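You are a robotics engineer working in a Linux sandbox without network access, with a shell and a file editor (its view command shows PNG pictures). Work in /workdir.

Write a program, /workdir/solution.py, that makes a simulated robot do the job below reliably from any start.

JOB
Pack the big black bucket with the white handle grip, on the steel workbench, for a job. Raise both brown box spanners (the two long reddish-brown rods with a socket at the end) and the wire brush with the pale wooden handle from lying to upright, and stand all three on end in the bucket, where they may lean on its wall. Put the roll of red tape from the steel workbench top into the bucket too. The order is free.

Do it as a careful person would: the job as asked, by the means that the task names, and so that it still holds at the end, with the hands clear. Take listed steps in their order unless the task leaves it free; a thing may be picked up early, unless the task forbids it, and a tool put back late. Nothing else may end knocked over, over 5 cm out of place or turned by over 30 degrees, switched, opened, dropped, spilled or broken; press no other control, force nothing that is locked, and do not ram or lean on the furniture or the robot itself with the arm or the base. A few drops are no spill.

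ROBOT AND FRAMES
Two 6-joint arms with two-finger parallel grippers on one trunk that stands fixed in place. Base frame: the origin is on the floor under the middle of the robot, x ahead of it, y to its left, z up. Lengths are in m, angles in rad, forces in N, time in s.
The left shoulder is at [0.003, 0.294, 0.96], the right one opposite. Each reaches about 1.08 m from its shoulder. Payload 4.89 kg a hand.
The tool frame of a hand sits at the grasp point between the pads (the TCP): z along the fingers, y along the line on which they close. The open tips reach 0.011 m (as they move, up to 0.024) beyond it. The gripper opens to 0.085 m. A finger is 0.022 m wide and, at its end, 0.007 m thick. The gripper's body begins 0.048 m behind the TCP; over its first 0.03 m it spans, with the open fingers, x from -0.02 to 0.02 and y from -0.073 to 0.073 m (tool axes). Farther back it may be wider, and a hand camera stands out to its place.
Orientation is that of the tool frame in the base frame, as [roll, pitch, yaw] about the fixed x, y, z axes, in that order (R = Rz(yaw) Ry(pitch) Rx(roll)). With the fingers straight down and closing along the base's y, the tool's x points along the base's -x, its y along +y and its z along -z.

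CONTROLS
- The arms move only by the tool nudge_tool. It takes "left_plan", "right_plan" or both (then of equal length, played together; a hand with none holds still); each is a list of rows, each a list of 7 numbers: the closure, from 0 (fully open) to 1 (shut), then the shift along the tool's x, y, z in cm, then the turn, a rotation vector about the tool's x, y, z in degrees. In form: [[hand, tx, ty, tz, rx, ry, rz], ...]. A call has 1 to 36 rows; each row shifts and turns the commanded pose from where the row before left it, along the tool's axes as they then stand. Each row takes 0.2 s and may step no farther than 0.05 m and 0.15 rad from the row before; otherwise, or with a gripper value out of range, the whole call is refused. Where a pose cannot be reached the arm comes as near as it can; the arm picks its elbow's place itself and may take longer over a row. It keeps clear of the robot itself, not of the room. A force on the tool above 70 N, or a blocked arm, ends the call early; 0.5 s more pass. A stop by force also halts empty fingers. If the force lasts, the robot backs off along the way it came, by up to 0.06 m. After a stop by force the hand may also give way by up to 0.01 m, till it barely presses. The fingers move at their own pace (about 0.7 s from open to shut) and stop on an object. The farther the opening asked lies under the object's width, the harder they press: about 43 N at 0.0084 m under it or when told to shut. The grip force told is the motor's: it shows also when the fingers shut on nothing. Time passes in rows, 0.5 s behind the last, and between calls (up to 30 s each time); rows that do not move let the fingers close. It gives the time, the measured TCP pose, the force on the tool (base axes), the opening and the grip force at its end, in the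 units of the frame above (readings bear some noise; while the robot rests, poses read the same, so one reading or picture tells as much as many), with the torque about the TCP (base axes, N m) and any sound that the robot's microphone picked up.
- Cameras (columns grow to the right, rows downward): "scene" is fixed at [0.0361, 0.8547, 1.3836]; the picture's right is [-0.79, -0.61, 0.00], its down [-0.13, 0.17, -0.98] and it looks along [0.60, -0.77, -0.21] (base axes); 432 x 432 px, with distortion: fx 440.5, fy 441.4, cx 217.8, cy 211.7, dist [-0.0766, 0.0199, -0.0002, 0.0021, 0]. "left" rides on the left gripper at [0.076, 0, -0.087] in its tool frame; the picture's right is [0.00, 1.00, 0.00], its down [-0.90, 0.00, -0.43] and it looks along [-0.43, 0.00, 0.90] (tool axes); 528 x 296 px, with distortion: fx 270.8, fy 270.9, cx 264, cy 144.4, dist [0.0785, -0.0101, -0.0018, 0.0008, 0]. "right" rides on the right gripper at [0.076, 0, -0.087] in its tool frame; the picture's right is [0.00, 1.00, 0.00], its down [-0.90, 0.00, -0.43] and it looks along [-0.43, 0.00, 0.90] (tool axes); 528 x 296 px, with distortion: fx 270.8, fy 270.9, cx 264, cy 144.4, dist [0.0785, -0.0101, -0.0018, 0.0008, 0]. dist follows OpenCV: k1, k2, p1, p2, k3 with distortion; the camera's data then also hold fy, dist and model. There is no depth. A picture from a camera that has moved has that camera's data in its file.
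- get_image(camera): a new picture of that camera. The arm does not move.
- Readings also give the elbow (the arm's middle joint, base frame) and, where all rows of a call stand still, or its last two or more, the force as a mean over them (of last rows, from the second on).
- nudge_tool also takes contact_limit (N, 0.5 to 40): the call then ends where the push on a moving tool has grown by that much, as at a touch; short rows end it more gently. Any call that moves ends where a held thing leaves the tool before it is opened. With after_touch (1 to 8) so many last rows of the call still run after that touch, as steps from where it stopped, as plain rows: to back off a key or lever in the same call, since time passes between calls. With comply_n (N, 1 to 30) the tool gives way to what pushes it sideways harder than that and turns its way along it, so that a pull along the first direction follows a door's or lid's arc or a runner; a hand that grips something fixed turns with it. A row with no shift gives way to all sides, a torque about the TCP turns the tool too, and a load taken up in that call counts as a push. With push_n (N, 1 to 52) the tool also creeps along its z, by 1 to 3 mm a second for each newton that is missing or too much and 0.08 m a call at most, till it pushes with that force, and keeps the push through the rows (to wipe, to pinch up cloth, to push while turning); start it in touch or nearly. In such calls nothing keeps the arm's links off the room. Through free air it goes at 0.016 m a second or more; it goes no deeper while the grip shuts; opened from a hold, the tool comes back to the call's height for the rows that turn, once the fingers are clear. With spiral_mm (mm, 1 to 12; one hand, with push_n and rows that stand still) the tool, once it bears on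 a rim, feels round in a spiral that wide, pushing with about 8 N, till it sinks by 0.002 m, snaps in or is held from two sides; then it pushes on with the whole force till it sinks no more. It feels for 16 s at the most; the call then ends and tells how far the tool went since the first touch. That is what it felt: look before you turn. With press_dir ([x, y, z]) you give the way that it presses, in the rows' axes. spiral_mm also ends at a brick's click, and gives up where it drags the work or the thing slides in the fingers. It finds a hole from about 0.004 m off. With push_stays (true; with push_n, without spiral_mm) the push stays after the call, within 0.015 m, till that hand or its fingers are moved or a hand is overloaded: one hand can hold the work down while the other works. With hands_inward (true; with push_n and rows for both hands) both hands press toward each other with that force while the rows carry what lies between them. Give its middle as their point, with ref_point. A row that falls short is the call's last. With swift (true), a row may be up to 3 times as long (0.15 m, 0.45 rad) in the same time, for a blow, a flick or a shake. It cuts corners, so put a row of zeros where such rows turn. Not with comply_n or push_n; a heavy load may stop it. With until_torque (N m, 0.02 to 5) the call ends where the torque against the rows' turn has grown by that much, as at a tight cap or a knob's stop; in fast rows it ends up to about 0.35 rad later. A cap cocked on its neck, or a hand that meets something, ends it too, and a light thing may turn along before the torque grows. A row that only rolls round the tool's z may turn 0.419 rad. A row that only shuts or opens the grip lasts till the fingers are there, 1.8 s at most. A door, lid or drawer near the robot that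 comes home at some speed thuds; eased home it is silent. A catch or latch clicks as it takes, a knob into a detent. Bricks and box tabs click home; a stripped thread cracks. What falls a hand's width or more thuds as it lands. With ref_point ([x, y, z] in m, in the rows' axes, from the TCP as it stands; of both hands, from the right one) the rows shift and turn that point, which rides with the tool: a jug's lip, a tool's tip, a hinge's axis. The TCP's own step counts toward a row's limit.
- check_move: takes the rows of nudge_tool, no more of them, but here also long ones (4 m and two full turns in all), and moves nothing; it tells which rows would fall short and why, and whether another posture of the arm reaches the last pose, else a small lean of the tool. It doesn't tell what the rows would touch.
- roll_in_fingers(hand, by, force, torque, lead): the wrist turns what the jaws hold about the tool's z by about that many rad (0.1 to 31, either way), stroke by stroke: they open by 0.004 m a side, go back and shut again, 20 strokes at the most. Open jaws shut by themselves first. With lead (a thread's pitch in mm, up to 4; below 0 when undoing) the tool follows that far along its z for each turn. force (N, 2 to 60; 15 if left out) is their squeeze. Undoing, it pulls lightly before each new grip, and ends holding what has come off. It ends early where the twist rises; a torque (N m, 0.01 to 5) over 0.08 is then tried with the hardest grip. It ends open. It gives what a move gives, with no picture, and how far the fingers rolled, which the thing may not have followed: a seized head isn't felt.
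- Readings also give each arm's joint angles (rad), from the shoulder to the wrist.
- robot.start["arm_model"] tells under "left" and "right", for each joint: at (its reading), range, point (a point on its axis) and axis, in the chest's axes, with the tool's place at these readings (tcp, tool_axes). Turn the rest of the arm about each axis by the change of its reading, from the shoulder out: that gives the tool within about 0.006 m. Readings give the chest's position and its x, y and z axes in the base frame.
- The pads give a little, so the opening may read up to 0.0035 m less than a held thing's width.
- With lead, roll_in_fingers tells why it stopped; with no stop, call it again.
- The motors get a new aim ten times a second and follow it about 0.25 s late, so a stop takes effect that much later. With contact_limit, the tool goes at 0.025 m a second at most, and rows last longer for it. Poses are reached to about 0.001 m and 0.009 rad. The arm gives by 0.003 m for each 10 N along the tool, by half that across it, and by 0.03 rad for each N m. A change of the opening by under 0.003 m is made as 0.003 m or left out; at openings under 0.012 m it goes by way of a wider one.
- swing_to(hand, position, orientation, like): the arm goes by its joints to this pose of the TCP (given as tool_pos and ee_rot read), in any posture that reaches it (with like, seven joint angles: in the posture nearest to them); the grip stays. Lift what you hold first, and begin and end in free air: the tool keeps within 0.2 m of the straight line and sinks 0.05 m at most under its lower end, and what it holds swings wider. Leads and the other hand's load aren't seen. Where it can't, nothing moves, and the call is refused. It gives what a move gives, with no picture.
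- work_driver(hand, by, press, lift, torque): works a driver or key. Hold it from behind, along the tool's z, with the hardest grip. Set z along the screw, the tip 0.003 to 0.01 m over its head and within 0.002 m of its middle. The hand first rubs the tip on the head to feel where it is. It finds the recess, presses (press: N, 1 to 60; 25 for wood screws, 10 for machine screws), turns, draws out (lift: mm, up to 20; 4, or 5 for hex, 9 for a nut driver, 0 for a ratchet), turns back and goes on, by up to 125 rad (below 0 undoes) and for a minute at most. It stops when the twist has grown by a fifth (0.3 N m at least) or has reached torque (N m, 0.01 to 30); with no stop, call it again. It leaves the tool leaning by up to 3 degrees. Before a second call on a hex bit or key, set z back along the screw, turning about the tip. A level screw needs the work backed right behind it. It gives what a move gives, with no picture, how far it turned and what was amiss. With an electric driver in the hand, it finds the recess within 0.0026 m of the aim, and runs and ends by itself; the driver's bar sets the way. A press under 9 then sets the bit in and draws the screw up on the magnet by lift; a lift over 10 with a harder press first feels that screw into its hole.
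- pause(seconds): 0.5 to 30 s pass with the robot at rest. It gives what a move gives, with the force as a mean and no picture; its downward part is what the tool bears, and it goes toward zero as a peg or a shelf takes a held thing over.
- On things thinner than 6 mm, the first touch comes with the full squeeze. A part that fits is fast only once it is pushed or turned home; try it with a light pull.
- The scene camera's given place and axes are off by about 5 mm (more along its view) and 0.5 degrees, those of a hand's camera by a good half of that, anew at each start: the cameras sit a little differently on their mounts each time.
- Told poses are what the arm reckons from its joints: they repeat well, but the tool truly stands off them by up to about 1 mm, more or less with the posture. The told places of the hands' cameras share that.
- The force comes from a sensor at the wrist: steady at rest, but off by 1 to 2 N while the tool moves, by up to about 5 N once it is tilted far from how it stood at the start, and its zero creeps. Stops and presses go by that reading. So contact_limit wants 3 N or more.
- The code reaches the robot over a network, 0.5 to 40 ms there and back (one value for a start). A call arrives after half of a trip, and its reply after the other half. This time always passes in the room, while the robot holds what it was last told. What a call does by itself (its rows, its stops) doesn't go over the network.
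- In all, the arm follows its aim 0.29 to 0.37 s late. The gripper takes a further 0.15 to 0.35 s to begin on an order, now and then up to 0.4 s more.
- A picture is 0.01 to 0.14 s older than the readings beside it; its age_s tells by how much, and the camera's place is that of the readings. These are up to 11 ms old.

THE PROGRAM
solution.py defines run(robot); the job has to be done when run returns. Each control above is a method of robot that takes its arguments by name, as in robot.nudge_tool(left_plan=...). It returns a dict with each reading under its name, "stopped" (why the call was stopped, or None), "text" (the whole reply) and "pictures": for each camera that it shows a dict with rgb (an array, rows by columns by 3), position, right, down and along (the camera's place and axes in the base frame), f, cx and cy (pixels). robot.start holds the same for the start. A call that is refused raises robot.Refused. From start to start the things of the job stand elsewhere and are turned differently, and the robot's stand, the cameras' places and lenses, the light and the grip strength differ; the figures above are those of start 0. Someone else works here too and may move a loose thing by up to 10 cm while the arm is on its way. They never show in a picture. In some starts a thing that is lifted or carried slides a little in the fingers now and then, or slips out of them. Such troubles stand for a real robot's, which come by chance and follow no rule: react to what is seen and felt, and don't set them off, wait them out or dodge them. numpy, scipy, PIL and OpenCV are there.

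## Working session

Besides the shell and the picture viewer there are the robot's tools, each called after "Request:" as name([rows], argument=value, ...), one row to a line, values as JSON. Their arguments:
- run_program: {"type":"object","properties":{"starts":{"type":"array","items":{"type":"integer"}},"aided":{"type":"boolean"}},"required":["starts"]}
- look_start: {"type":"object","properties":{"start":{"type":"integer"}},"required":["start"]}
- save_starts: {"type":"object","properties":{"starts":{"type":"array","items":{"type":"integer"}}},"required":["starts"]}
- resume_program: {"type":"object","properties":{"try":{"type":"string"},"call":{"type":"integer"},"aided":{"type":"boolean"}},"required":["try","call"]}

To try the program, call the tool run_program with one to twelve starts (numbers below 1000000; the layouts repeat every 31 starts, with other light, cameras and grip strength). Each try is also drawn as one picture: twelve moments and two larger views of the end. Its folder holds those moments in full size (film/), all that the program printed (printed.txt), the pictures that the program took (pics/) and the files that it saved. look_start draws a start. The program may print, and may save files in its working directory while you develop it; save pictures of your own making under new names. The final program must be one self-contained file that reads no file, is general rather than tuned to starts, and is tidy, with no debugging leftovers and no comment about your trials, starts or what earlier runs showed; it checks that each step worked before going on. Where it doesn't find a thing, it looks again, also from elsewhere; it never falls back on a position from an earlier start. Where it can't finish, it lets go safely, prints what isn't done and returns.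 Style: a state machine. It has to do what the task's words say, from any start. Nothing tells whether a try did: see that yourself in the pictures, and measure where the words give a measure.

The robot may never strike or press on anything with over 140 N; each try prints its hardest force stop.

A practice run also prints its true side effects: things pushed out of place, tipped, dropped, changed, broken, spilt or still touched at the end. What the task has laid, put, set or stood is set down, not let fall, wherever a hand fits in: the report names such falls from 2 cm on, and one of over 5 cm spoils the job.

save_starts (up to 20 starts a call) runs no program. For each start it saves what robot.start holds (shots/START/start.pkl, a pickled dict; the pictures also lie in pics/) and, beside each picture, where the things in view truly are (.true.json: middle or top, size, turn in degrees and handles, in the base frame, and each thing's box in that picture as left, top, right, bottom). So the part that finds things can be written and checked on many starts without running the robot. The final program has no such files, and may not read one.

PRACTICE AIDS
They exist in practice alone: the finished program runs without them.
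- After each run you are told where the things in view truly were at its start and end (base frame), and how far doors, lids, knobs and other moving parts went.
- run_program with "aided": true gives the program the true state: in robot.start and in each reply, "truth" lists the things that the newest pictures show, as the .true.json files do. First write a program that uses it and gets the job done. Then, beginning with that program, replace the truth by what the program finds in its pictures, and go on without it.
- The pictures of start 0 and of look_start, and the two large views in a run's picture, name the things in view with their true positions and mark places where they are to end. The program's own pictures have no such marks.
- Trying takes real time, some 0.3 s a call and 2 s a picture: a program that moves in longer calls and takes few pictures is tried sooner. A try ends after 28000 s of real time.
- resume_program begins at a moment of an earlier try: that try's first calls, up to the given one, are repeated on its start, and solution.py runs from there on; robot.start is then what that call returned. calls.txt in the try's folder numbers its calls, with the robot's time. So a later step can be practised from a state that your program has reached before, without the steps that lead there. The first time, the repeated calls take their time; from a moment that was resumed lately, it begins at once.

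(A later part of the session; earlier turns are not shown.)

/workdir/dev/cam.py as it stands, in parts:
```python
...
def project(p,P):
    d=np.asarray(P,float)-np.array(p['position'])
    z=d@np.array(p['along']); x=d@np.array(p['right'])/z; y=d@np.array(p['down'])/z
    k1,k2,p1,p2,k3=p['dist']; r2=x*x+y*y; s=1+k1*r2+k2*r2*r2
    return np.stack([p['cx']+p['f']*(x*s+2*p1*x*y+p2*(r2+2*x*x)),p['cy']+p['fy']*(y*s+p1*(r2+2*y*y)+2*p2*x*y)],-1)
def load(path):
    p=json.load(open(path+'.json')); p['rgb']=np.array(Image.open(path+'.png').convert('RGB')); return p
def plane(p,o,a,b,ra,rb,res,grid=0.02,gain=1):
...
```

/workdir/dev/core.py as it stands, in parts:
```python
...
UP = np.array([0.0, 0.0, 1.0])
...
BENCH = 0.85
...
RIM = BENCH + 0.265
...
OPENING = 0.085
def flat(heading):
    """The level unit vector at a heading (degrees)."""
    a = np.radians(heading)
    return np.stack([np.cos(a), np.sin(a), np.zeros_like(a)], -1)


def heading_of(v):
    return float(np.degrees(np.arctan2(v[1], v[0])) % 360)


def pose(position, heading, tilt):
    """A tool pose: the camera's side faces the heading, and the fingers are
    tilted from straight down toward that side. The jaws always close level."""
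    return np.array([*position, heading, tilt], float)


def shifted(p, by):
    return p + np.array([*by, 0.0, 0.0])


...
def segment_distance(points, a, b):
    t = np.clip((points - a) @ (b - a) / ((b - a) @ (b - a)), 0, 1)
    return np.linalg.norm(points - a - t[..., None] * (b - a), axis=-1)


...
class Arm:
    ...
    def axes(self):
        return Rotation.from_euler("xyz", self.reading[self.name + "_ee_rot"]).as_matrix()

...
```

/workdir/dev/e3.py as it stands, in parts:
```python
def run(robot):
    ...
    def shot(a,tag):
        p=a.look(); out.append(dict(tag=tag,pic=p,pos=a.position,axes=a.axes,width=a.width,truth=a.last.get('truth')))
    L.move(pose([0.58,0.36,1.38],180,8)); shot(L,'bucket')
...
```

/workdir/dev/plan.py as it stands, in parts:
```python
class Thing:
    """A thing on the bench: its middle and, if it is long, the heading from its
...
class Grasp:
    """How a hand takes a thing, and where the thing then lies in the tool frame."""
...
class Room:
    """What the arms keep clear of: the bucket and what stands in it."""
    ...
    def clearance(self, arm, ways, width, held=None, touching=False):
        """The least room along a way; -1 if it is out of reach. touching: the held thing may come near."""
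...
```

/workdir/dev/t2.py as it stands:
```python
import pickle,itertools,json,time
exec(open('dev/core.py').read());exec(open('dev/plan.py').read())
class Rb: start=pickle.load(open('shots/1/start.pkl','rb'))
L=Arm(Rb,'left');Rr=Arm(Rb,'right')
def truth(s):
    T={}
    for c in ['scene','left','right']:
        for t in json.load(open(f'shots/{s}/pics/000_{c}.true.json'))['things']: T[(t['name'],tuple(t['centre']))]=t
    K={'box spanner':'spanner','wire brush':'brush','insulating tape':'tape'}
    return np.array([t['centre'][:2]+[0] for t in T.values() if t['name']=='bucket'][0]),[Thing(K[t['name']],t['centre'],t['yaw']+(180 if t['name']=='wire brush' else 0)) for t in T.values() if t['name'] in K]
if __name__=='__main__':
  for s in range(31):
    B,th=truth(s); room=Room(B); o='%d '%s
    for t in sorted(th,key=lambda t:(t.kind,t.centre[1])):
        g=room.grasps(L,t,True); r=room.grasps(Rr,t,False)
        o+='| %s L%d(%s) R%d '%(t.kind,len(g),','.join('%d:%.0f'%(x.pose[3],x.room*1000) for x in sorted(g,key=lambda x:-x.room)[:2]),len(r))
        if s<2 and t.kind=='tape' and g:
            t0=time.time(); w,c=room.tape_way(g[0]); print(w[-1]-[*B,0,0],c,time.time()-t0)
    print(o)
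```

View /workdir/v/a.png

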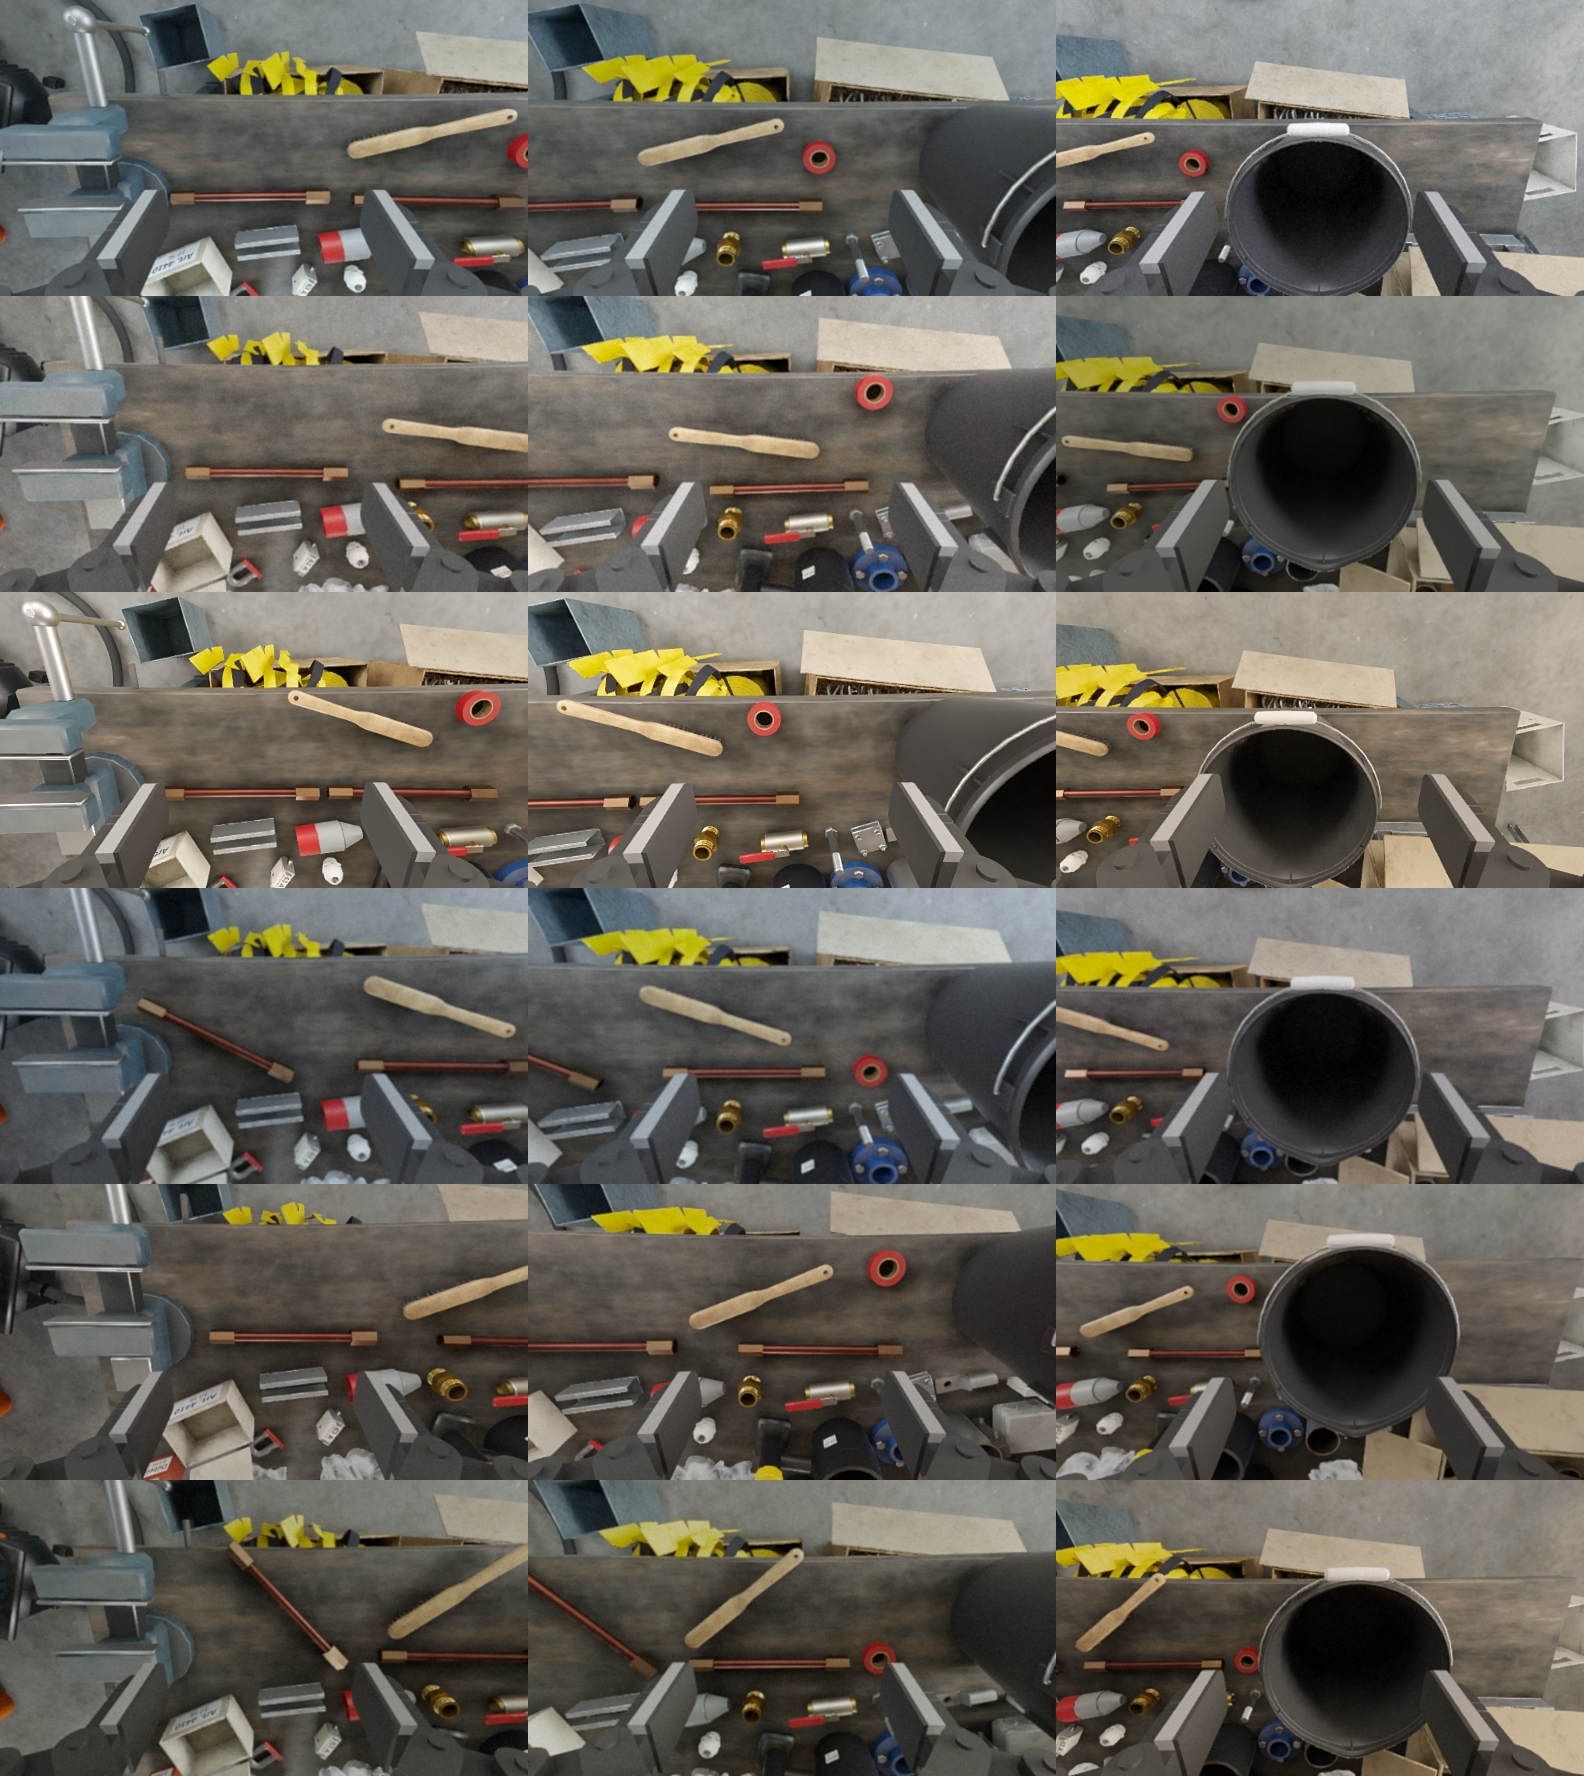

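```bash
cd /workdir; cat > dev/t3.py <<'E'
import sys;sys.path.insert(0,'dev')
from t2 import *
for B in ([.66,.31,0],[.76,.31,0],[.76,.41,0]):
  B=np.array(B); room=Room(B); print(B,' cols: y-B.y from -0.84 to -0.2 step .04')
  cases=[('tape',None),('spanner',70),('spanner',90),('spanner',270),('spanner',285),('spanner',300)]
  print('      '+''.join('%-19s'%('%s%s'%c) for c in cases))
  for dx in np.arange(-0.06,0.11,0.03):
    o='%5.2f '%dx
    for kind,h in cases:
      for dy in np.arange(-0.84,-0.19,0.04):
        t=Thing(kind,B+[dx,dy,0],h or 0)
        gs=[Grasp(L,t,h,40,0.025)] if h else [Grasp(L,t,k,-14,0) for k in range(180,300,15)]
        def c(g):
            inn=flat(heading_of(L.base-g.pose[:3]))
            return max(room.clearance(L,[shifted(g.pose,0.16*UP+k*inn),shifted(g.pose,0.05*UP),g.pose],0.045) for k in (0,0.03,0.06))
        b=max(c(g) for g in gs)
        o+= str(min(9,int(b*100))) if b>0.01 else '.'
      o+='  '
    print(o)
E
python3 dev/t3.py; python3 -c "
import sys;sys.path.insert(0,'dev')
from cam import *
import pickle,glob
for s in (0,2,14,29):
    o=pickle.load(open(f'runs/006_start{s}/survey.pkl','rb'))
    B=[t['centre'] for t in o[0]['truth'] if t['name']=='bucket'][0]
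    im=plane(o[2]['pic'],[B[0],B[1]-0.6,0.85],[0,1,0],[1,0,0],(-0.2,0.2),(-0.15,-0.05),0.001,grid=0).astype(float).mean(2)
    g=np.abs(np.diff(im,axis=0)).mean(1); print(s,-0.15+0.001*(g.argmax()+.5))
"
```

```text
[0.66 0.31 0.  ]  cols: y-B.y from -0.84 to -0.2 step .04
      tapeNone           spanner70          spanner90          spanner270         spanner285         spanner300         
-0.06 .....999999851...  ..........9999952  ............99851  ..999751.........  .9999973.........  .......631.......  
-0.03 ......99999841...  ..........9999841  ............99741  ..99864..........  ..999862.........  ......952........  
 0.00 .......999974....  ...........99974.  .............864.  ...9752..........  ..999752.........  ......841........  
 0.03 .......999863....  ...........99863.  .............653.  ....641..........  ...98641.........  .....964.........  
 0.06 ........98642....  ............9752.  ..............31.  .....3...........  ....752..........  .....753.........  
 0.09 ........76531....  .............641.  .................  .....2...........  ....641..........  ....8641.........  
[0.76 0.31 0.  ]  cols: y-B.y from -0.84 to -0.2 step .04
      tapeNone           spanner70          spanner90          spanner270         spanner285         spanner300         
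-0.06 .......9999952...  ............99963  ..............951  ....9951.........  ...999741........  .....99742.......  
-0.03 ........999841...  ............99852  ..............841  .....741.........  ....9963.........  ....99962........  
 0.00 .........9974....  .............9841  ...............4.  ......4..........  .....952.........  ....99851........  
 0.03 ..........763....  ..............73.  .................  .................  .....751.........  .....984.........  
 0.06 ..........542....  ..............63.  .................  .................  ......41.........  ......73.........  
 0.09 ...........1.....  ...............2.  .................  .................  .................  .......3.........  
[0.76 0.41 0.  ]  cols: y-B.y from -0.84 to -0.2 step .04
      tapeNone           spanner70          spanner90          spanner270         spanner285         spanner300         
-0.06 .....9999999631..  .........99999975  ...........999962  ..999962.........  .99999852........  ...99998643221...  
-0.03 .....999999952...  ..........9999963  ............99952  ..999951.........  .99999731........  ..999997421......  
 0.00 ......99999841...  ..........9999852  .............9851  ...99841.........  ..999962.........  ..9999952........  
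 0.03 .......9999841...  ...........999841  ..............841  ....9841.........  ...99952.........  ..9999841........  
 0.06 ........999741...  ............9973.  ...............41  .....741.........  ....9951.........  ...99974.........  
 0.09 .........98641...  .............973.  .................  ......3..........  .....851.........  ....9973.........  
0 -0.10849999999999999
2 -0.0955
14 -0.11649999999999999
29 -0.1055
```

```bash
cd /workdir
cat > dev/c1.py <<'E'
import sys;sys.path.insert(0,'dev')
from cam import *
import pickle,glob
np.set_printoptions(precision=2,suppress=True,linewidth=200)
for f in sorted(glob.glob('runs/006_start*/survey.pkl'))[:12]:
    o=pickle.load(open(f,'rb'))[2]; p=o['pic']; im=p['rgb'].astype(float)
    B=[t['centre'] for t in pickle.load(open(f,'rb'))[0]['truth'] if t['name']=='bucket'][0]
    def col(P):
        uv=project(p,np.array(P)).round().astype(int); uv=uv[(uv[:,0]>=0)&(uv[:,0]<528)&(uv[:,1]>=0)&(uv[:,1]<296)]
        return np.median(im[uv[:,1],uv[:,0]],0)
    g=np.array([[B[0]+a,B[1]+b,.85] for a in np.arange(-.09,.1,.01) for b in np.arange(-.9,-.2,.01)])
    bench=col(g); s='%s bench %s'%(f[9:17],bench); done=set()
    for t in o['truth']:
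        c=np.array(t['centre']); 
        if 'yaw' not in t or t['name'] in done: continue
        done.add(t['name'])
        a=np.array([np.cos(np.radians(t['yaw'])),np.sin(np.radians(t['yaw'])),0]); n=np.array([-a[1],a[0],0])
        if t['name']=='box spanner':
            s+=' shaft %s sock %s'%(col([c+a*k+n*j for k in np.linspace(-.09,.09,30) for j in (-.004,0,.004)])/bench,col([c+a*k*sg+n*j for k in np.linspace(.12,.145,5) for sg in (1,-1) for j in (-.005,0,.005)])/bench)
        if t['name']=='wire brush': s+=' brush %s'%(col([c+[0,0,.018]+a*k for k in np.linspace(-.11,.11,30)])/bench)
        if t['name']=='insulating tape': s+=' tape %s'%(col([c+[.023*np.cos(k),.023*np.sin(k),.01] for k in np.arange(0,6.2,.2)])/bench)
    print(s)
E
python3 dev/c1.py;  python3 -c "
import sys;sys.path.insert(0,'dev')
from cam import *
import pickle,glob
o=pickle.load(open(f'runs/006_start5/survey.pkl','rb'))
T={t['name']:t for t in o[3]['truth']}
sp=[t for t in o[1]['truth'] if t['name']=='box spanner' and t['centre'][1]<-0.3][0]
def st(p,t,z):
    y=np.radians(t['yaw']); a=[np.cos(y),np.sin(y),0]
    return plane(p,t['centre'][:2]+[z],a,[-a[1],a[0],0],(-.18,.18),(-.04,.04),0.0003,grid=0.02)
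Image.fromarray(np.vstack([st(o[1]['pic'],sp,.865),st(o[3]['pic'],T['wire brush'],.886),st(o[3]['pic'],T['insulating tape'],.869)])).save('v/a.png')"
```

```text
start0/s bench [91. 91. 85.] shaft [1.16 0.81 0.76] sock [1.3  1.07 0.86] brush [2.14 1.95 1.66] tape [1.92 0.75 0.76]
start10/ bench [95. 83. 71.] shaft [1.43 0.86 0.76] sock [1.81 1.6  1.37] brush [2.01 1.87 1.54] tape [1.87 0.76 0.79]
start12/ bench [118. 107.  91.] shaft [1.08 0.82 0.83] sock [1.26 1.07 0.86] brush [1.96 1.86 1.67] tape [1.84 0.84 0.86]
start14/ bench [81. 81. 79.] shaft [0.85 0.43 0.38] sock [1.38 1.12 0.87] brush [2.1  1.93 1.58] tape [1.83 0.67 0.66]
start17/ bench [95. 93. 85.] shaft [1.17 0.69 0.62] sock [1.45 1.22 1.  ] brush [1.91 1.77 1.54] tape [1.68 0.73 0.74]
start2/s bench [92. 87. 81.] shaft [1.1  0.75 0.72] sock [1.5  1.22 1.  ] brush [1.96 1.81 1.52] tape [1.84 0.75 0.77]
start23/ bench [82. 74. 65.] shaft [1.2  0.74 0.69] sock [1.48 1.24 0.99] brush [1.99 1.84 1.52] tape [1.88 0.84 0.86]
start27/ bench [86.5 79.  73. ] shaft [0.86 0.38 0.28] sock [1.99 1.8  1.52] brush [2.13 2.05 1.78] tape [1.73 0.72 0.75]
start29/ bench [66. 60. 50.] shaft [0.88 0.45 0.38] sock [1.57 1.32 1.03] brush [2.3  2.19 1.9 ] tape [1.68 0.7  0.7 ]
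start3/s bench [91. 75. 64.] shaft [1.02 0.53 0.46] sock [1.73 1.51 1.2 ] brush [2.15 2.07 1.75] tape [1.88 0.76 0.77]
start5/s bench [109. 102.  92.] shaft [1.14 0.75 0.68] sock [1.39 1.18 0.99] brush [1.84 1.71 1.45] tape [1.83 0.85 0.89]
start9/s bench [103.   95.   83.5] shaft [0.93 0.53 0.44] sock [1.5  1.29 1.07] brush [1.97 1.9  1.69] tape [1.57 0.62 0.6 ]
```

View /workdir/v/a.png

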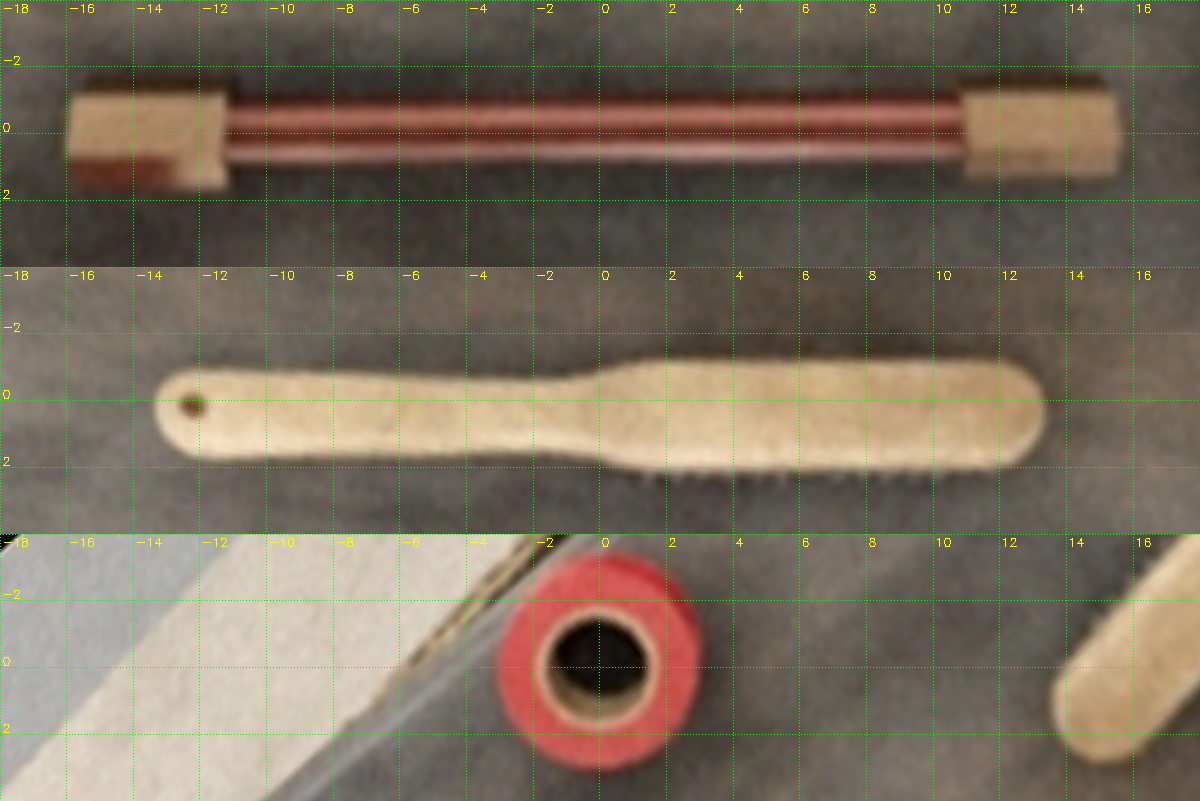

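```bash
cd /workdir; python3 -c "
import sys;sys.path.insert(0,'dev')
from cam import *
import pickle,glob
ims=[]
for s in (0,5,12,14,23,29):
    o=pickle.load(open(f'runs/006_start{s}/survey.pkl','rb'))[0]
    B=[t['centre'] for t in o['truth'] if t['name']=='bucket'][0]
    a=np.radians(np.arange(0,360,0.3)); r=np.arange(0.10,0.17,0.0005)
    P=np.stack([B[0]+r[:,None]*np.cos(a),B[1]+r[:,None]*np.sin(a),np.full((len(r),len(a)),1.113)],-1)
    uv=project(o['pic'],P).astype(np.float32)
    im=cv2.remap(o['pic']['rgb'],uv[...,0],uv[...,1],cv2.INTER_CUBIC)
    im=(255*(im/255.)**0.6).astype(np.uint8)
    for k in (0.12,0.13,0.14,0.15): im[int(round((k-0.1)/0.0005)),::12]=(0,255,0)
    ims+=[im,im[:4]*0+255]
Image.fromarray(np.vstack(ims)).save('v/a.png')"
```

```text
(no output)
```

View /workdir/v/a.png

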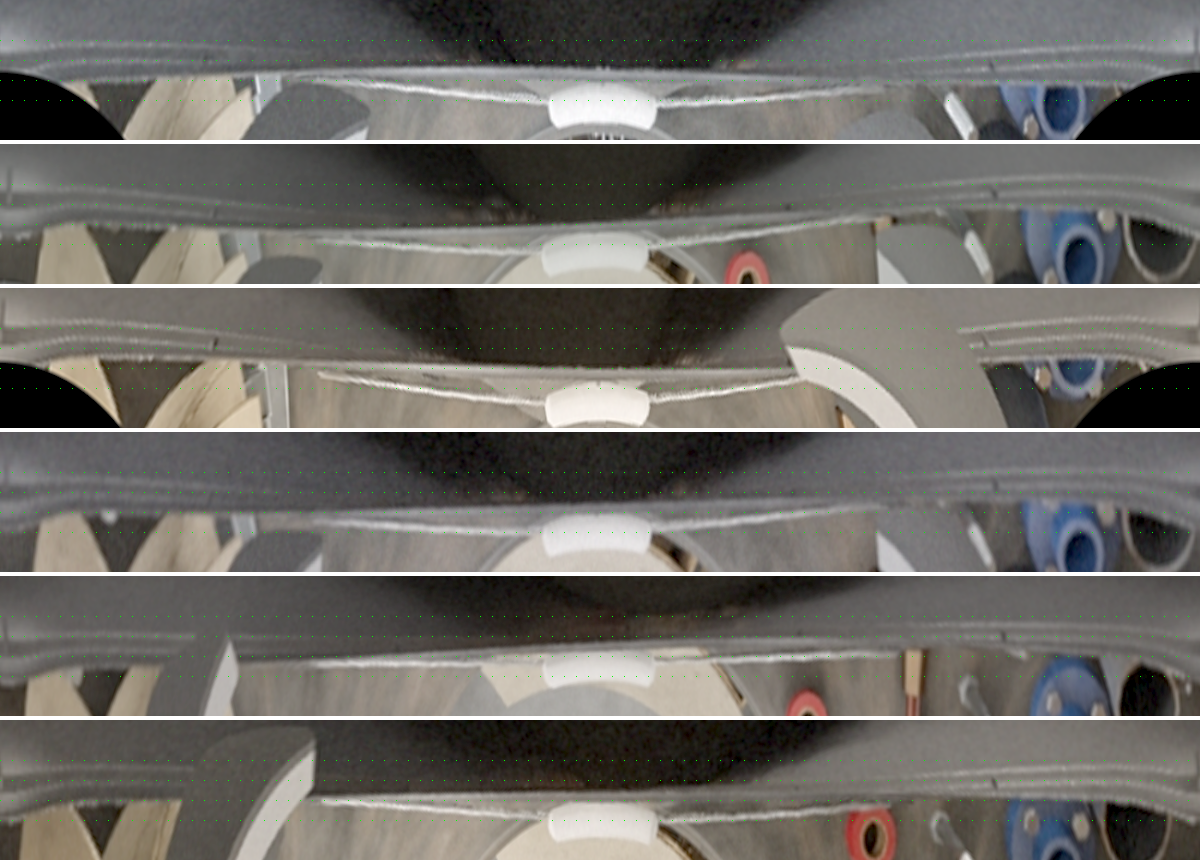

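```bash
cd /workdir; cat > dev/see.py <<'E'


def ramp(values, low, high):
    return np.clip((values - low) / (high - low), 0, 1)


def grid(xs, ys, z):
    return np.stack(np.meshgrid(xs, ys, [z], indexing="ij"), -1)[:, :, 0]


class View:
    """A hand camera's picture, in which points of the room can be looked up."""

    def __init__(self, picture, position, axes, width):
        self.picture = picture
        self.rgb = np.asarray(picture["rgb"], np.float32)
        self.free = np.ones(self.rgb.shape[:2], np.float32)
        tip = 0.026 - 0.013 * (width / OPENING) ** 2.5
        for side in (-1, 1):
            pad = [(x, side * (width / 2 + y), z) for x in (-0.013, 0.013) for y in (-0.003, 0.014) for z in (tip, -0.04)]
            link = [(x, side * y, z) for x in (-0.02, 0.02) for y in (width / 2 - 0.004, width / 2 + 0.04) for z in (tip - 0.04, -0.06)]
            for box in (pad, link):
                corners = self.project(position + np.array(box) @ axes.T)[0]
                cv2.fillConvexPoly(self.free, cv2.convexHull(corners.astype(np.int32)), 0)

    def project(self, points):
        p = self.picture
        d = points - p["position"]
        depth = np.maximum(d @ p["along"], 1e-3)
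        x, y = d @ p["right"] / depth, d @ p["down"] / depth
        r2 = np.minimum(x * x + y * y, 3)
        k1, k2, p1, p2, k3 = p.get("dist", np.zeros(5))
        scale = 1 + r2 * (k1 + r2 * (k2 + r2 * k3))
        u = p["cx"] + p["f"] * (x * scale + 2 * p1 * x * y + p2 * (r2 + 2 * x * x))
        v = p["cy"] + p.get("fy", p["f"]) * (y * scale + p1 * (r2 + 2 * y * y) + 2 * p2 * x * y)
        return np.clip(np.stack([u, v], -1), -5000, 5000).astype(np.float32), depth > 0.01

    def colours(self, points):
        """The logarithm of the colour at a 2-D array of points, and where it is seen."""
        pixels, ahead = self.project(points)
        rgb = cv2.remap(self.rgb, pixels, None, cv2.INTER_LINEAR, borderMode=cv2.BORDER_REPLICATE)
        return np.log(rgb + 6), ahead & (cv2.remap(self.free, pixels, None, cv2.INTER_LINEAR) > 0.99)

    def bench_colour(self, front):
        colour, seen = self.colours(grid(front + np.arange(0.01, 0.2, 0.01), np.arange(-0.7, 0.4, 0.01), BENCH))
        colour = colour[seen] if seen.sum() > 50 else np.log(self.rgb + 6).reshape(-1, 3)
        grey = colour[:, 1:2]
        return np.median(colour - grey, 0) + np.median(grey)


def evidence(colour):
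    """How much colours, taken against the bench's, look like each material."""
    r, g, b = np.moveaxis(colour, -1, 0)
    red, warm, yellow = r - g, r - b, g - b
    plain = ramp(yellow, 0.55, 0.4)
    return dict(tape=ramp(red, 0.3, 0.55),
                shaft=ramp(red, 0.1, 0.24),
                socket=ramp(warm, 0.12, 0.26) * plain,
                wood=ramp(g, 0.22, 0.45) * ramp(warm, 0.0, 0.1) * ramp(red, 0.32, 0.22) * plain)


def patch(material, weight, along, across):
    """Template points that fill two bands, either side of a rod's axis."""
    u = np.linspace(*along, max(3, int(abs(along[1] - along[0]) / 0.008)))
    v = np.linspace(*across, 4)
    return material, weight, np.array([(a, s * b) for a in u for b in v for s in (-1, 1)])


def ring(material, weight, inner, outer):
    points = [r * flat(a)[:2] for r in np.linspace(inner, outer, 5) for a in np.arange(0.0, 360, 10)]
    return material, weight, np.array(points)


def both_ends(material, weight, along, across):
    return [patch(material, weight / 2, (s * along[0], s * along[1]), across) for s in (-1, 1)]


# For each kind: the height of its face over the bench, and where its materials are (+) and are not (-).
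TEMPLATES = {
    "tape": (0.017, [ring("tape", 1, 0.018, 0.029), ring("tape", -0.5, 0.004, 0.015), ring("tape", -0.6, 0.031, 0.041)]),
    "spanner": (0.016, [patch("shaft", 0.65, (-0.108, 0.108), (0.001, 0.009)),
                        patch("shaft", -0.6, (-0.108, 0.108), (0.012, 0.022)),
                        *both_ends("shaft", -0.1, (0.116, 0.15), (0.001, 0.009)),
                        *both_ends("socket", 0.35, (0.114, 0.154), (0.002, 0.012)),
                        *both_ends("socket", -0.2, (0.158, 0.172), (0.002, 0.012)),
                        *both_ends("socket", -0.15, (0.114, 0.154), (0.018, 0.027))]),
    "brush": (0.035, [*both_ends("wood", 0.7, (0.004, 0.11), (0.002, 0.012)),
                      *both_ends("wood", 0.3, (0.112, 0.131), (0.001, 0.007)),
                      *both_ends("wood", -0.9, (0.004, 0.125), (0.016, 0.028)),
                      *both_ends("wood", -0.35, (0.135, 0.154), (0.001, 0.007))]),
}


class Plan:
    """Views laid together on a level plane over a piece of the bench."""

    CELL = 0.0015

    def __init__(self, views, low, high, height, front):
        self.low = np.array(low[:2])
        points = grid(np.arange(low[0], high[0], self.CELL), np.arange(low[1], high[1], self.CELL), BENCH + height)
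        self.maps, total = {}, 1e-6
        for view in views:
            colour, seen = view.colours(points)
            rays = view.picture["position"] - points
            weight = seen * (rays[..., 2] / np.linalg.norm(rays, axis=-1)) ** 8
            total = total + weight
            for name, value in evidence(colour - view.bench_colour(front)).items():
                self.maps[name] = self.maps.get(name, 0) + weight * value
        self.maps = {name: (value / total).astype(np.float32) for name, value in self.maps.items()}
        self.maps["seen"] = (total > 1e-3).astype(np.float32)

    def read(self, name, places, offsets):
        """A map's values at offsets (along, across) from places (x, y, heading)."""
        c, s = np.cos(np.radians(places[:, 2:])), np.sin(np.radians(places[:, 2:]))
        x = places[:, 0:1] + c * offsets[:, 0] - s * offsets[:, 1] - self.low[0]
        y = places[:, 1:2] + s * offsets[:, 0] + c * offsets[:, 1] - self.low[1]
        return np.vstack([cv2.remap(self.maps[name], (y[i:i + 20000] / self.CELL).astype(np.float32),
                                    (x[i:i + 20000] / self.CELL).astype(np.float32), cv2.INTER_LINEAR)
                          for i in range(0, len(places), 20000)])

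    def score(self, parts, places, every=1):
        return sum(weight * self.read(name, places, points[::every]).mean(1) for name, weight, points in parts)

    def polish(self, parts, place):
        steps = np.array([(a, b, c) for a in (-2, -1, 0, 1, 2) for b in (-1, 0, 1) for c in (-1, 0, 1)], float)
        for size in (0.004, 0.004, 0.003, 0.002, 0.002, 0.001, 0.001, 0.0005):
            along, across = flat(place[2])[:2], flat(place[2] + 90)[:2]
            places = place + size * np.c_[steps[:, :1] * along + steps[:, 1:2] * across, 400 * steps[:, 2]]
            scores = self.score(parts, places)
            place = places[scores.argmax()]
        return place, float(scores.max())


def find(kind, views, low, high, front, least=0.45):
    """The things of this kind that the views show between two corners, best first."""
    height, parts = TEMPLATES[kind]
    margin = SHAPES[kind]["length"] / 2 + 0.045
    plan = Plan(views, np.array(low[:2]) - margin, np.array(high[:2]) + margin, height, front)
    size = 41 if kind == "tape" else 7
    cells = np.argwhere(cv2.blur(plan.maps[parts[0][0]], (size, size))[::4, ::4] > 0.3)
    spots = plan.low + 4 * plan.CELL * cells
    spots = spots[((spots > low[:2]) & (spots < high[:2])).all(1)]
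    headings = [0.0] if kind == "tape" else np.arange(0.0, 180, 4)
    places = np.array([(*spot, heading) for spot in spots for heading in headings])
    found = []
    scores = plan.score(parts, places, every=3) if len(places) else np.zeros(1)
    while scores.max() > 0.7 * least and len(found) < 3:
        place, score = plan.polish(parts, places[scores.argmax()])
        reach = flat(place[2])[:2] * (SHAPES[kind]["length"] * 0.85 + 0.01)
        scores[scores.argmax()] = 0
        scores[segment_distance(places[:, :2], place[:2] - reach, place[:2] + reach) < 0.022] = 0
        if score > least:
            heading = place[2]
            if kind == "brush":
                halves = [patch("wood", s, (-s * 0.015, -s * 0.075), (0.009, 0.018)) for s in (-1, 1)]
                heading += 0 if plan.score(halves, place[None])[0] > 0 else 180
            found.append(Thing(kind, place, heading % 360, score))
    return sorted(found, key=lambda thing: -thing.score)


def find_bucket(view, around, reach):
    """The middle of the bucket's rim near a place, and how plain the rim is there."""
    cell, outer, inner = 0.0015, 0.1375, 0.131
    span = np.arange(-reach - 0.15, reach + 0.15, cell)
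    colour, seen = view.colours(grid(around[0] + span, around[1] + span, RIM - 0.002))
    seen = cv2.erode(seen.astype(np.uint8), np.ones((7, 7))).astype(np.float32)
    light = cv2.GaussianBlur(colour.mean(-1), (0, 0), 1.2)
    slope = np.stack(np.gradient(light), -1) * seen[..., None]
    dark = ramp(light, np.percentile(light, 60), np.percentile(light, 60) - 0.7) * seen
    rays = flat(np.arange(0.0, 360, 3))[:, :2]

    def at(image, offsets, radius):
        cells = ((offsets[:, None] + radius * rays - span[0]) / cell).astype(np.float32)
        return cv2.remap(image.astype(np.float32), cells[..., 1], cells[..., 0], cv2.INTER_LINEAR)

    def score(offsets):
        edge = np.tanh(np.abs((at(slope, offsets, outer) * rays).sum(-1)) / 0.06)
        lip = np.tanh((at(slope, offsets, inner) * rays).sum(-1) / 0.06)
        busy = sum(np.tanh(np.linalg.norm(at(slope, offsets, r), axis=-1) / 0.1) for r in (0.1, 0.115)) / 2
        inside = sum(at(dark, offsets, r) for r in (0.05, 0.11)) / 2
        return (edge + lip - 0.5 * busy + 0.3 * inside).mean(1)

    best = np.zeros(2)
    for size, step in ((reach, 0.004), (0.006, 0.0005)):
        steps = np.arange(-size, size + 1e-6, step)
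        offsets = best + grid(steps, steps, 0)[..., :2].reshape(-1, 2)
        scores = score(offsets)
        best = offsets[scores.argmax()]
    return np.array([*(around[:2] + best), 0.0]), float(scores.max())
E
cat > dev/t4.py <<'E'
import pickle,glob,time
for f in ('core','plan','see'): exec(open(f'dev/{f}.py').read())
K={'box spanner':'spanner','wire brush':'brush','insulating tape':'tape'}
V=lambda o:View(o['pic'],o['pos'],o['axes'],o['width'])
def cmp(th,truth):
    c=[t for t in truth if K.get(t['name'])==th.kind]
    if not c: return '%s FALSE %.2f'%(th,th.score)
    t=min(c,key=lambda t:np.linalg.norm(t['centre'][:2]-th.centre[:2]))
    d=(th.centre[:2]-t['centre'][:2])*1000; m=360 if th.kind=='brush' else 180
    a=(th.heading-t['yaw']+m/2)%m-m/2
    return '%s %+.0f %+.0f %s s%.2f'%(th.kind[:2],d[0],d[1],'' if th.kind=='tape' else '%+.1f°'%a,th.score)
if __name__=='__main__':
  for f in sorted(glob.glob('runs/006_start*/survey.pkl')):
    o=pickle.load(open(f,'rb')); truth=sum([x['truth'] for x in o],[])
    Bt=np.array([t['centre'] for t in truth if t['name']=='bucket'][0])
    t0=time.time(); B,sc=find_bucket(V(o[0]),np.array([0.7,0.36]),0.25); t1=time.time()
    s='%s B %+.0f %+.0f s%.2f |'%(f[14:16],*(1000*(B-Bt)[:2]),sc)
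    views=[V(x) for x in o[1:]]
    for k in ('tape','brush','spanner'):
        s+=' | '+'; '.join(cmp(t,truth) for t in find(k,views,[B[0]-.15,B[1]-1.15],[B[0]+.3,B[1]],B[0]-.1,0.3))
    print(s,'%.1f %.1f'%(t1-t0,time.time()-t1))
E
python3 dev/t4.py
```

```text
0/ B -9 +7 s1.05 | | ta +0 -0  s0.70 | br -2 +2 +179.6° s0.84 | sp -2 -2 +0.0° s0.79; sp -2 -4 +0.0° s0.73 0.4 0.6
10 B -8 -6 s1.22 | | ta -3 +0  s0.64 | br -3 -0 +179.2° s0.82 | sp -2 -2 +0.6° s0.85; sp -3 +1 +0.0° s0.75 0.3 0.5
12 B -7 +6 s1.23 | | ta +0 +2  s0.70 | br -2 -1 -178.6° s0.78 | sp -1 -2 +0.0° s0.75; sp -2 +4 +0.2° s0.74 0.3 0.6
14 B -12 -1 s1.18 | | ta +1 +2  s0.68 | br -1 +4 +179.6° s0.84 | sp -2 +1 -0.4° s0.80; sp -2 +4 -0.2° s0.73 0.3 0.5
17 B -12 +2 s1.22 | | ta +1 -3  s0.71 | br -3 -6 -178.8° s0.75 | sp -0 -4 +0.2° s0.82; sp -0 +0 +0.0° s0.81 0.3 0.5
2/ B -13 -0 s1.35 | | ta +0 +0  s0.75 | br -3 -3 -179.2° s0.83 | sp -2 -3 +0.2° s0.84; sp -3 +4 +0.0° s0.83 0.3 0.5
23 B -7 +5 s1.22 | | ta +1 -4  s0.72 | br -3 +0 +179.4° s0.84 | sp -1 -0 +0.0° s0.81; sp -3 -4 +0.4° s0.76 0.3 0.4
27 B -10 +3 s1.33 | | ta +5 -2  s0.74 | br +4 -4 +179.6° s0.83 | sp +2 +2 +0.0° s0.83; sp +4 +1 +0.2° s0.83 0.3 0.5
29 B +1 +3 s1.10 | | ta -2 -4  s0.69 | br -2 -5 +179.8° s0.83 | sp -2 -0 +1.0° s0.76; sp -3 -4 -0.4° s0.70 0.3 0.5
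3/ B -0 -7 s1.26 | | ta -0 -1  s0.62 | br -4 -3 +179.8° s0.77 | sp -3 -3 +0.4° s0.83; sp -3 -0 +0.0° s0.76 0.3 0.5
5/ B -14 +0 s1.17 | | ta +1 -0  s0.72 | br -4 -1 -179.4° s0.79 | sp -4 +4 +0.0° s0.82; sp -3 +1 -0.6° s0.74 0.3 0.4
9/ B -7 -7 s1.14 | | ta -1 +0  s0.66 | br -2 -2 -180.0° s0.78 | sp -3 +1 +0.4° s0.82; sp -3 +1 +0.0° s0.80 0.3 0.5
```

```bash
cd /workdir; cat > dev/t5.py <<'E'
import sys;sys.path.insert(0,'dev')
from t4 import *
from PIL import Image
ims=[]
for s in (2,10):
    o=pickle.load(open(f'runs/006_start{s}/survey.pkl','rb'))[0]; v=V(o)
    Bt=np.array([t['centre'] for t in o['truth'] if t['name']=='bucket'][0])
    B,sc=find_bucket(v,np.array([0.7,0.36]),0.25)
    sp=np.arange(-.165,.165,.0004)
    c,seen=v.colours(grid(B[0]+sp,B[1]+sp,RIM-0.002))
    im=np.clip((c-2.3)/(5.4-2.3)*255,0,255).astype(np.uint8); im[~seen]//=2
    for a in np.arange(0,360,5.):
        for r in (.131,.1375):
            p=((r*flat(a)[:2]+.165)/.0004).astype(int); cv2.circle(im,(int(p[1]),int(p[0])),1,(0,255,0),-1)
    p=((Bt-B)[:2]+.165)/.0004; cv2.circle(im,(int(p[1]),int(p[0])),3,(255,0,0),-1);cv2.circle(im,(412,412),3,(0,255,0),-1)
    ims.append(im)
Image.fromarray(np.hstack(ims)).save('v/a.png')
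E
python3 dev/t5.py
```

```text
(no output)
```

View /workdir/v/a.png

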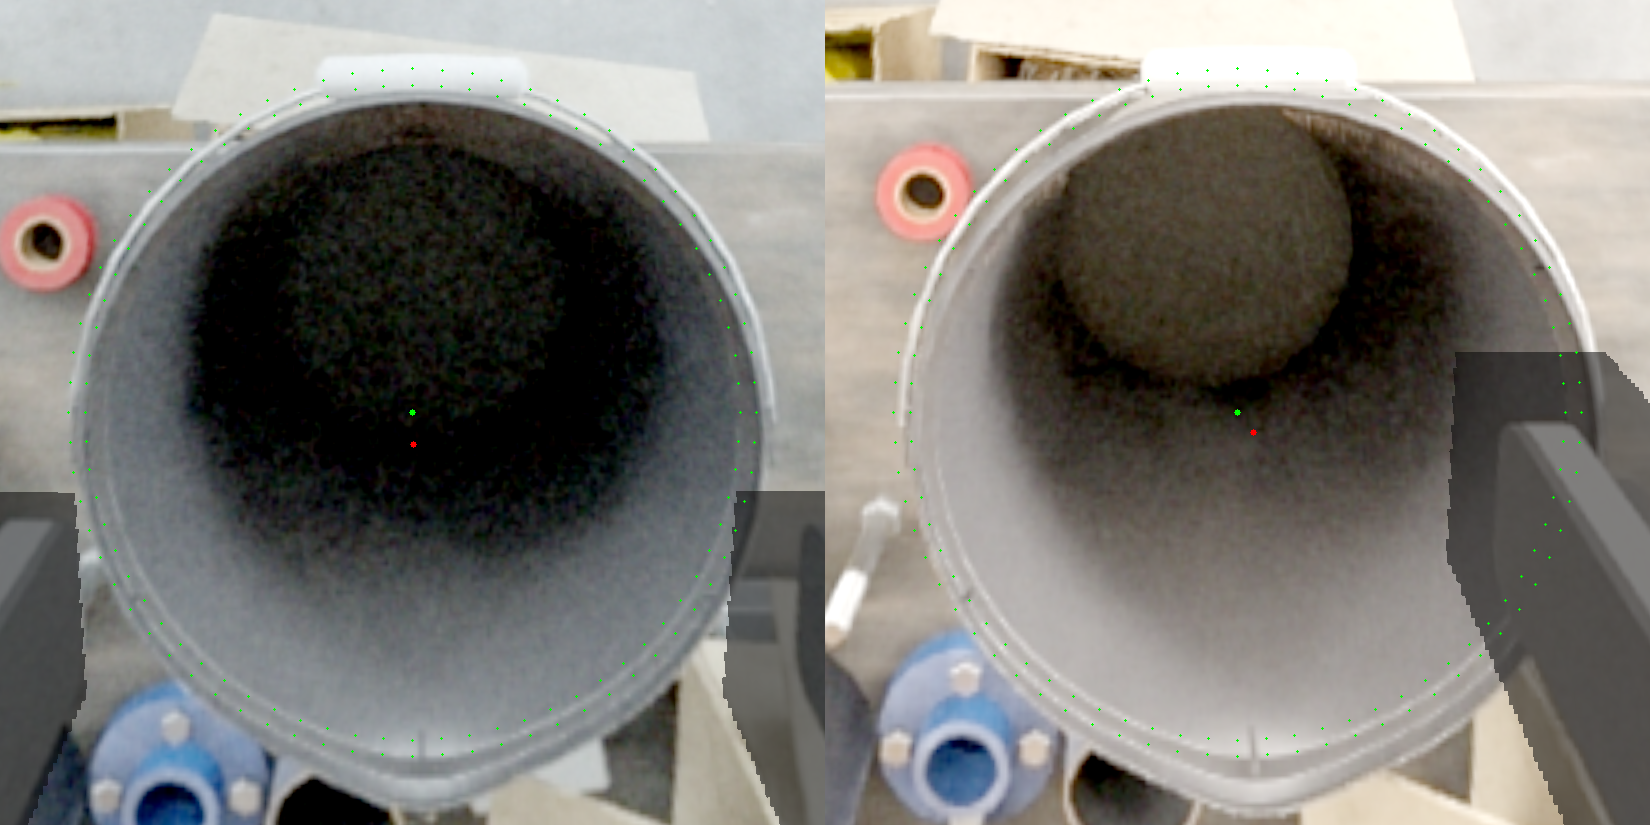

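```bash
cd /workdir; python3 - <<'E'
s=open('dev/see.py').read()
i=s.index('def find_bucket')
s=s[:i]+'''def find_bucket(view, around, reach):
    """The middle of the bucket's rim near a place, and how plain the rim is there.

    The rim is the first edge met going out from the smooth inside: its inner edge on the
    camera's side and its outer edge on the far side."""
    cell = 0.0015
    span = np.arange(-reach - 0.16, reach + 0.16, cell)
    colour, seen = view.colours(grid(around[0] + span, around[1] + span, RIM - 0.002))
    seen = cv2.erode(seen.astype(np.uint8), np.ones((7, 7))).astype(np.float32)
    colour = cv2.GaussianBlur(np.log(np.exp(colour) + 15), (0, 0), 1.0)
    slope_x, slope_y = (g * seen[..., None] for g in np.gradient(colour, axis=(0, 1)))
    light = colour.mean(-1)
    dark = ramp(light, np.percentile(light, 60), np.percentile(light, 60) - 0.6) * seen
    rays = flat(np.arange(0.0, 360, 3))[:, :2]

    def at(image, offsets, radius):
        cells = ((offsets[:, None] + radius[..., None] * rays - span[0]) / cell).astype(np.float32)
        return cv2.remap(image.astype(np.float32), cells[..., 1], cells[..., 0], cv2.INTER_LINEAR)

    def edge(offsets, radius):
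        outward = at(slope_x, offsets, radius) * rays[:, :1] + at(slope_y, offsets, radius) * rays[:, 1:]
        return np.tanh(np.abs(outward).max(-1) / 0.09)

    def score(offsets, scale):
        to_camera = view.picture["position"][:2] - around[:2] - offsets
        near = ramp(to_camera @ rays.T, 0.0, 0.08)
        radius = scale * (0.137 - 0.006 * near)
        within = np.maximum(edge(offsets, radius - 0.0055), edge(offsets, radius - 0.01))
        inside = at(dark, offsets, 0.4 * radius) + at(dark, offsets, 0.8 * radius)
        return (edge(offsets, radius) - 0.6 * within - 0.3 * edge(offsets, 0.8 * radius) + 0.1 * inside).mean(1)

    best = (0.0, np.zeros(2))
    for size, step, scales in ((reach, 0.004, (1,)), (0.01, 0.0007, (0.98, 0.99, 1, 1.01, 1.02))):
        steps = np.arange(-size, size + 1e-6, step)
        offsets = best[1] + grid(steps, steps, 0)[..., :2].reshape(-1, 2)
        scores = np.max([score(offsets, scale) for scale in scales], 0)
        best = (float(scores.max()), offsets[scores.argmax()])
    return np.array([*(around[:2] + best[1]), 0.0]), best[0]
'''
open('dev/see.py','w').write(s)
E
python3 dev/t4.py | cut -c1-24,100-; python3 dev/t5.py
```

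```text
0/ B +1 -4 s0.50 | | ta ° s0.73 1.1 0.6
10 B +4 +1 s0.54 | | ta ° s0.76 1.0 0.5
12 B -5 -1 s0.58 | | ta ° s0.75 0.9 0.6
14 B -1 +3 s0.56 | | ta ° s0.74 1.0 0.5
17 B -4 +2 s0.49 | | ta ° s0.80 1.0 0.5
2/ B -4 +3 s0.63 | | ta ° s0.84 1.0 0.5
23 B -0 +2 s0.55 | | ta ° s0.76 0.9 0.5
27 B -2 +3 s0.62 | | ta ° s0.83 1.0 0.5
29 B +1 +2 s0.54 | | ta ° s0.70 1.0 0.6
3/ B -1 -2 s0.60 | | ta ° s0.76 1.0 0.7
5/ B -3 +7 s0.54 | | ta ° s0.75 1.1 0.5
9/ B -1 -2 s0.56 | | ta ° s0.81 1.1 0.6
```

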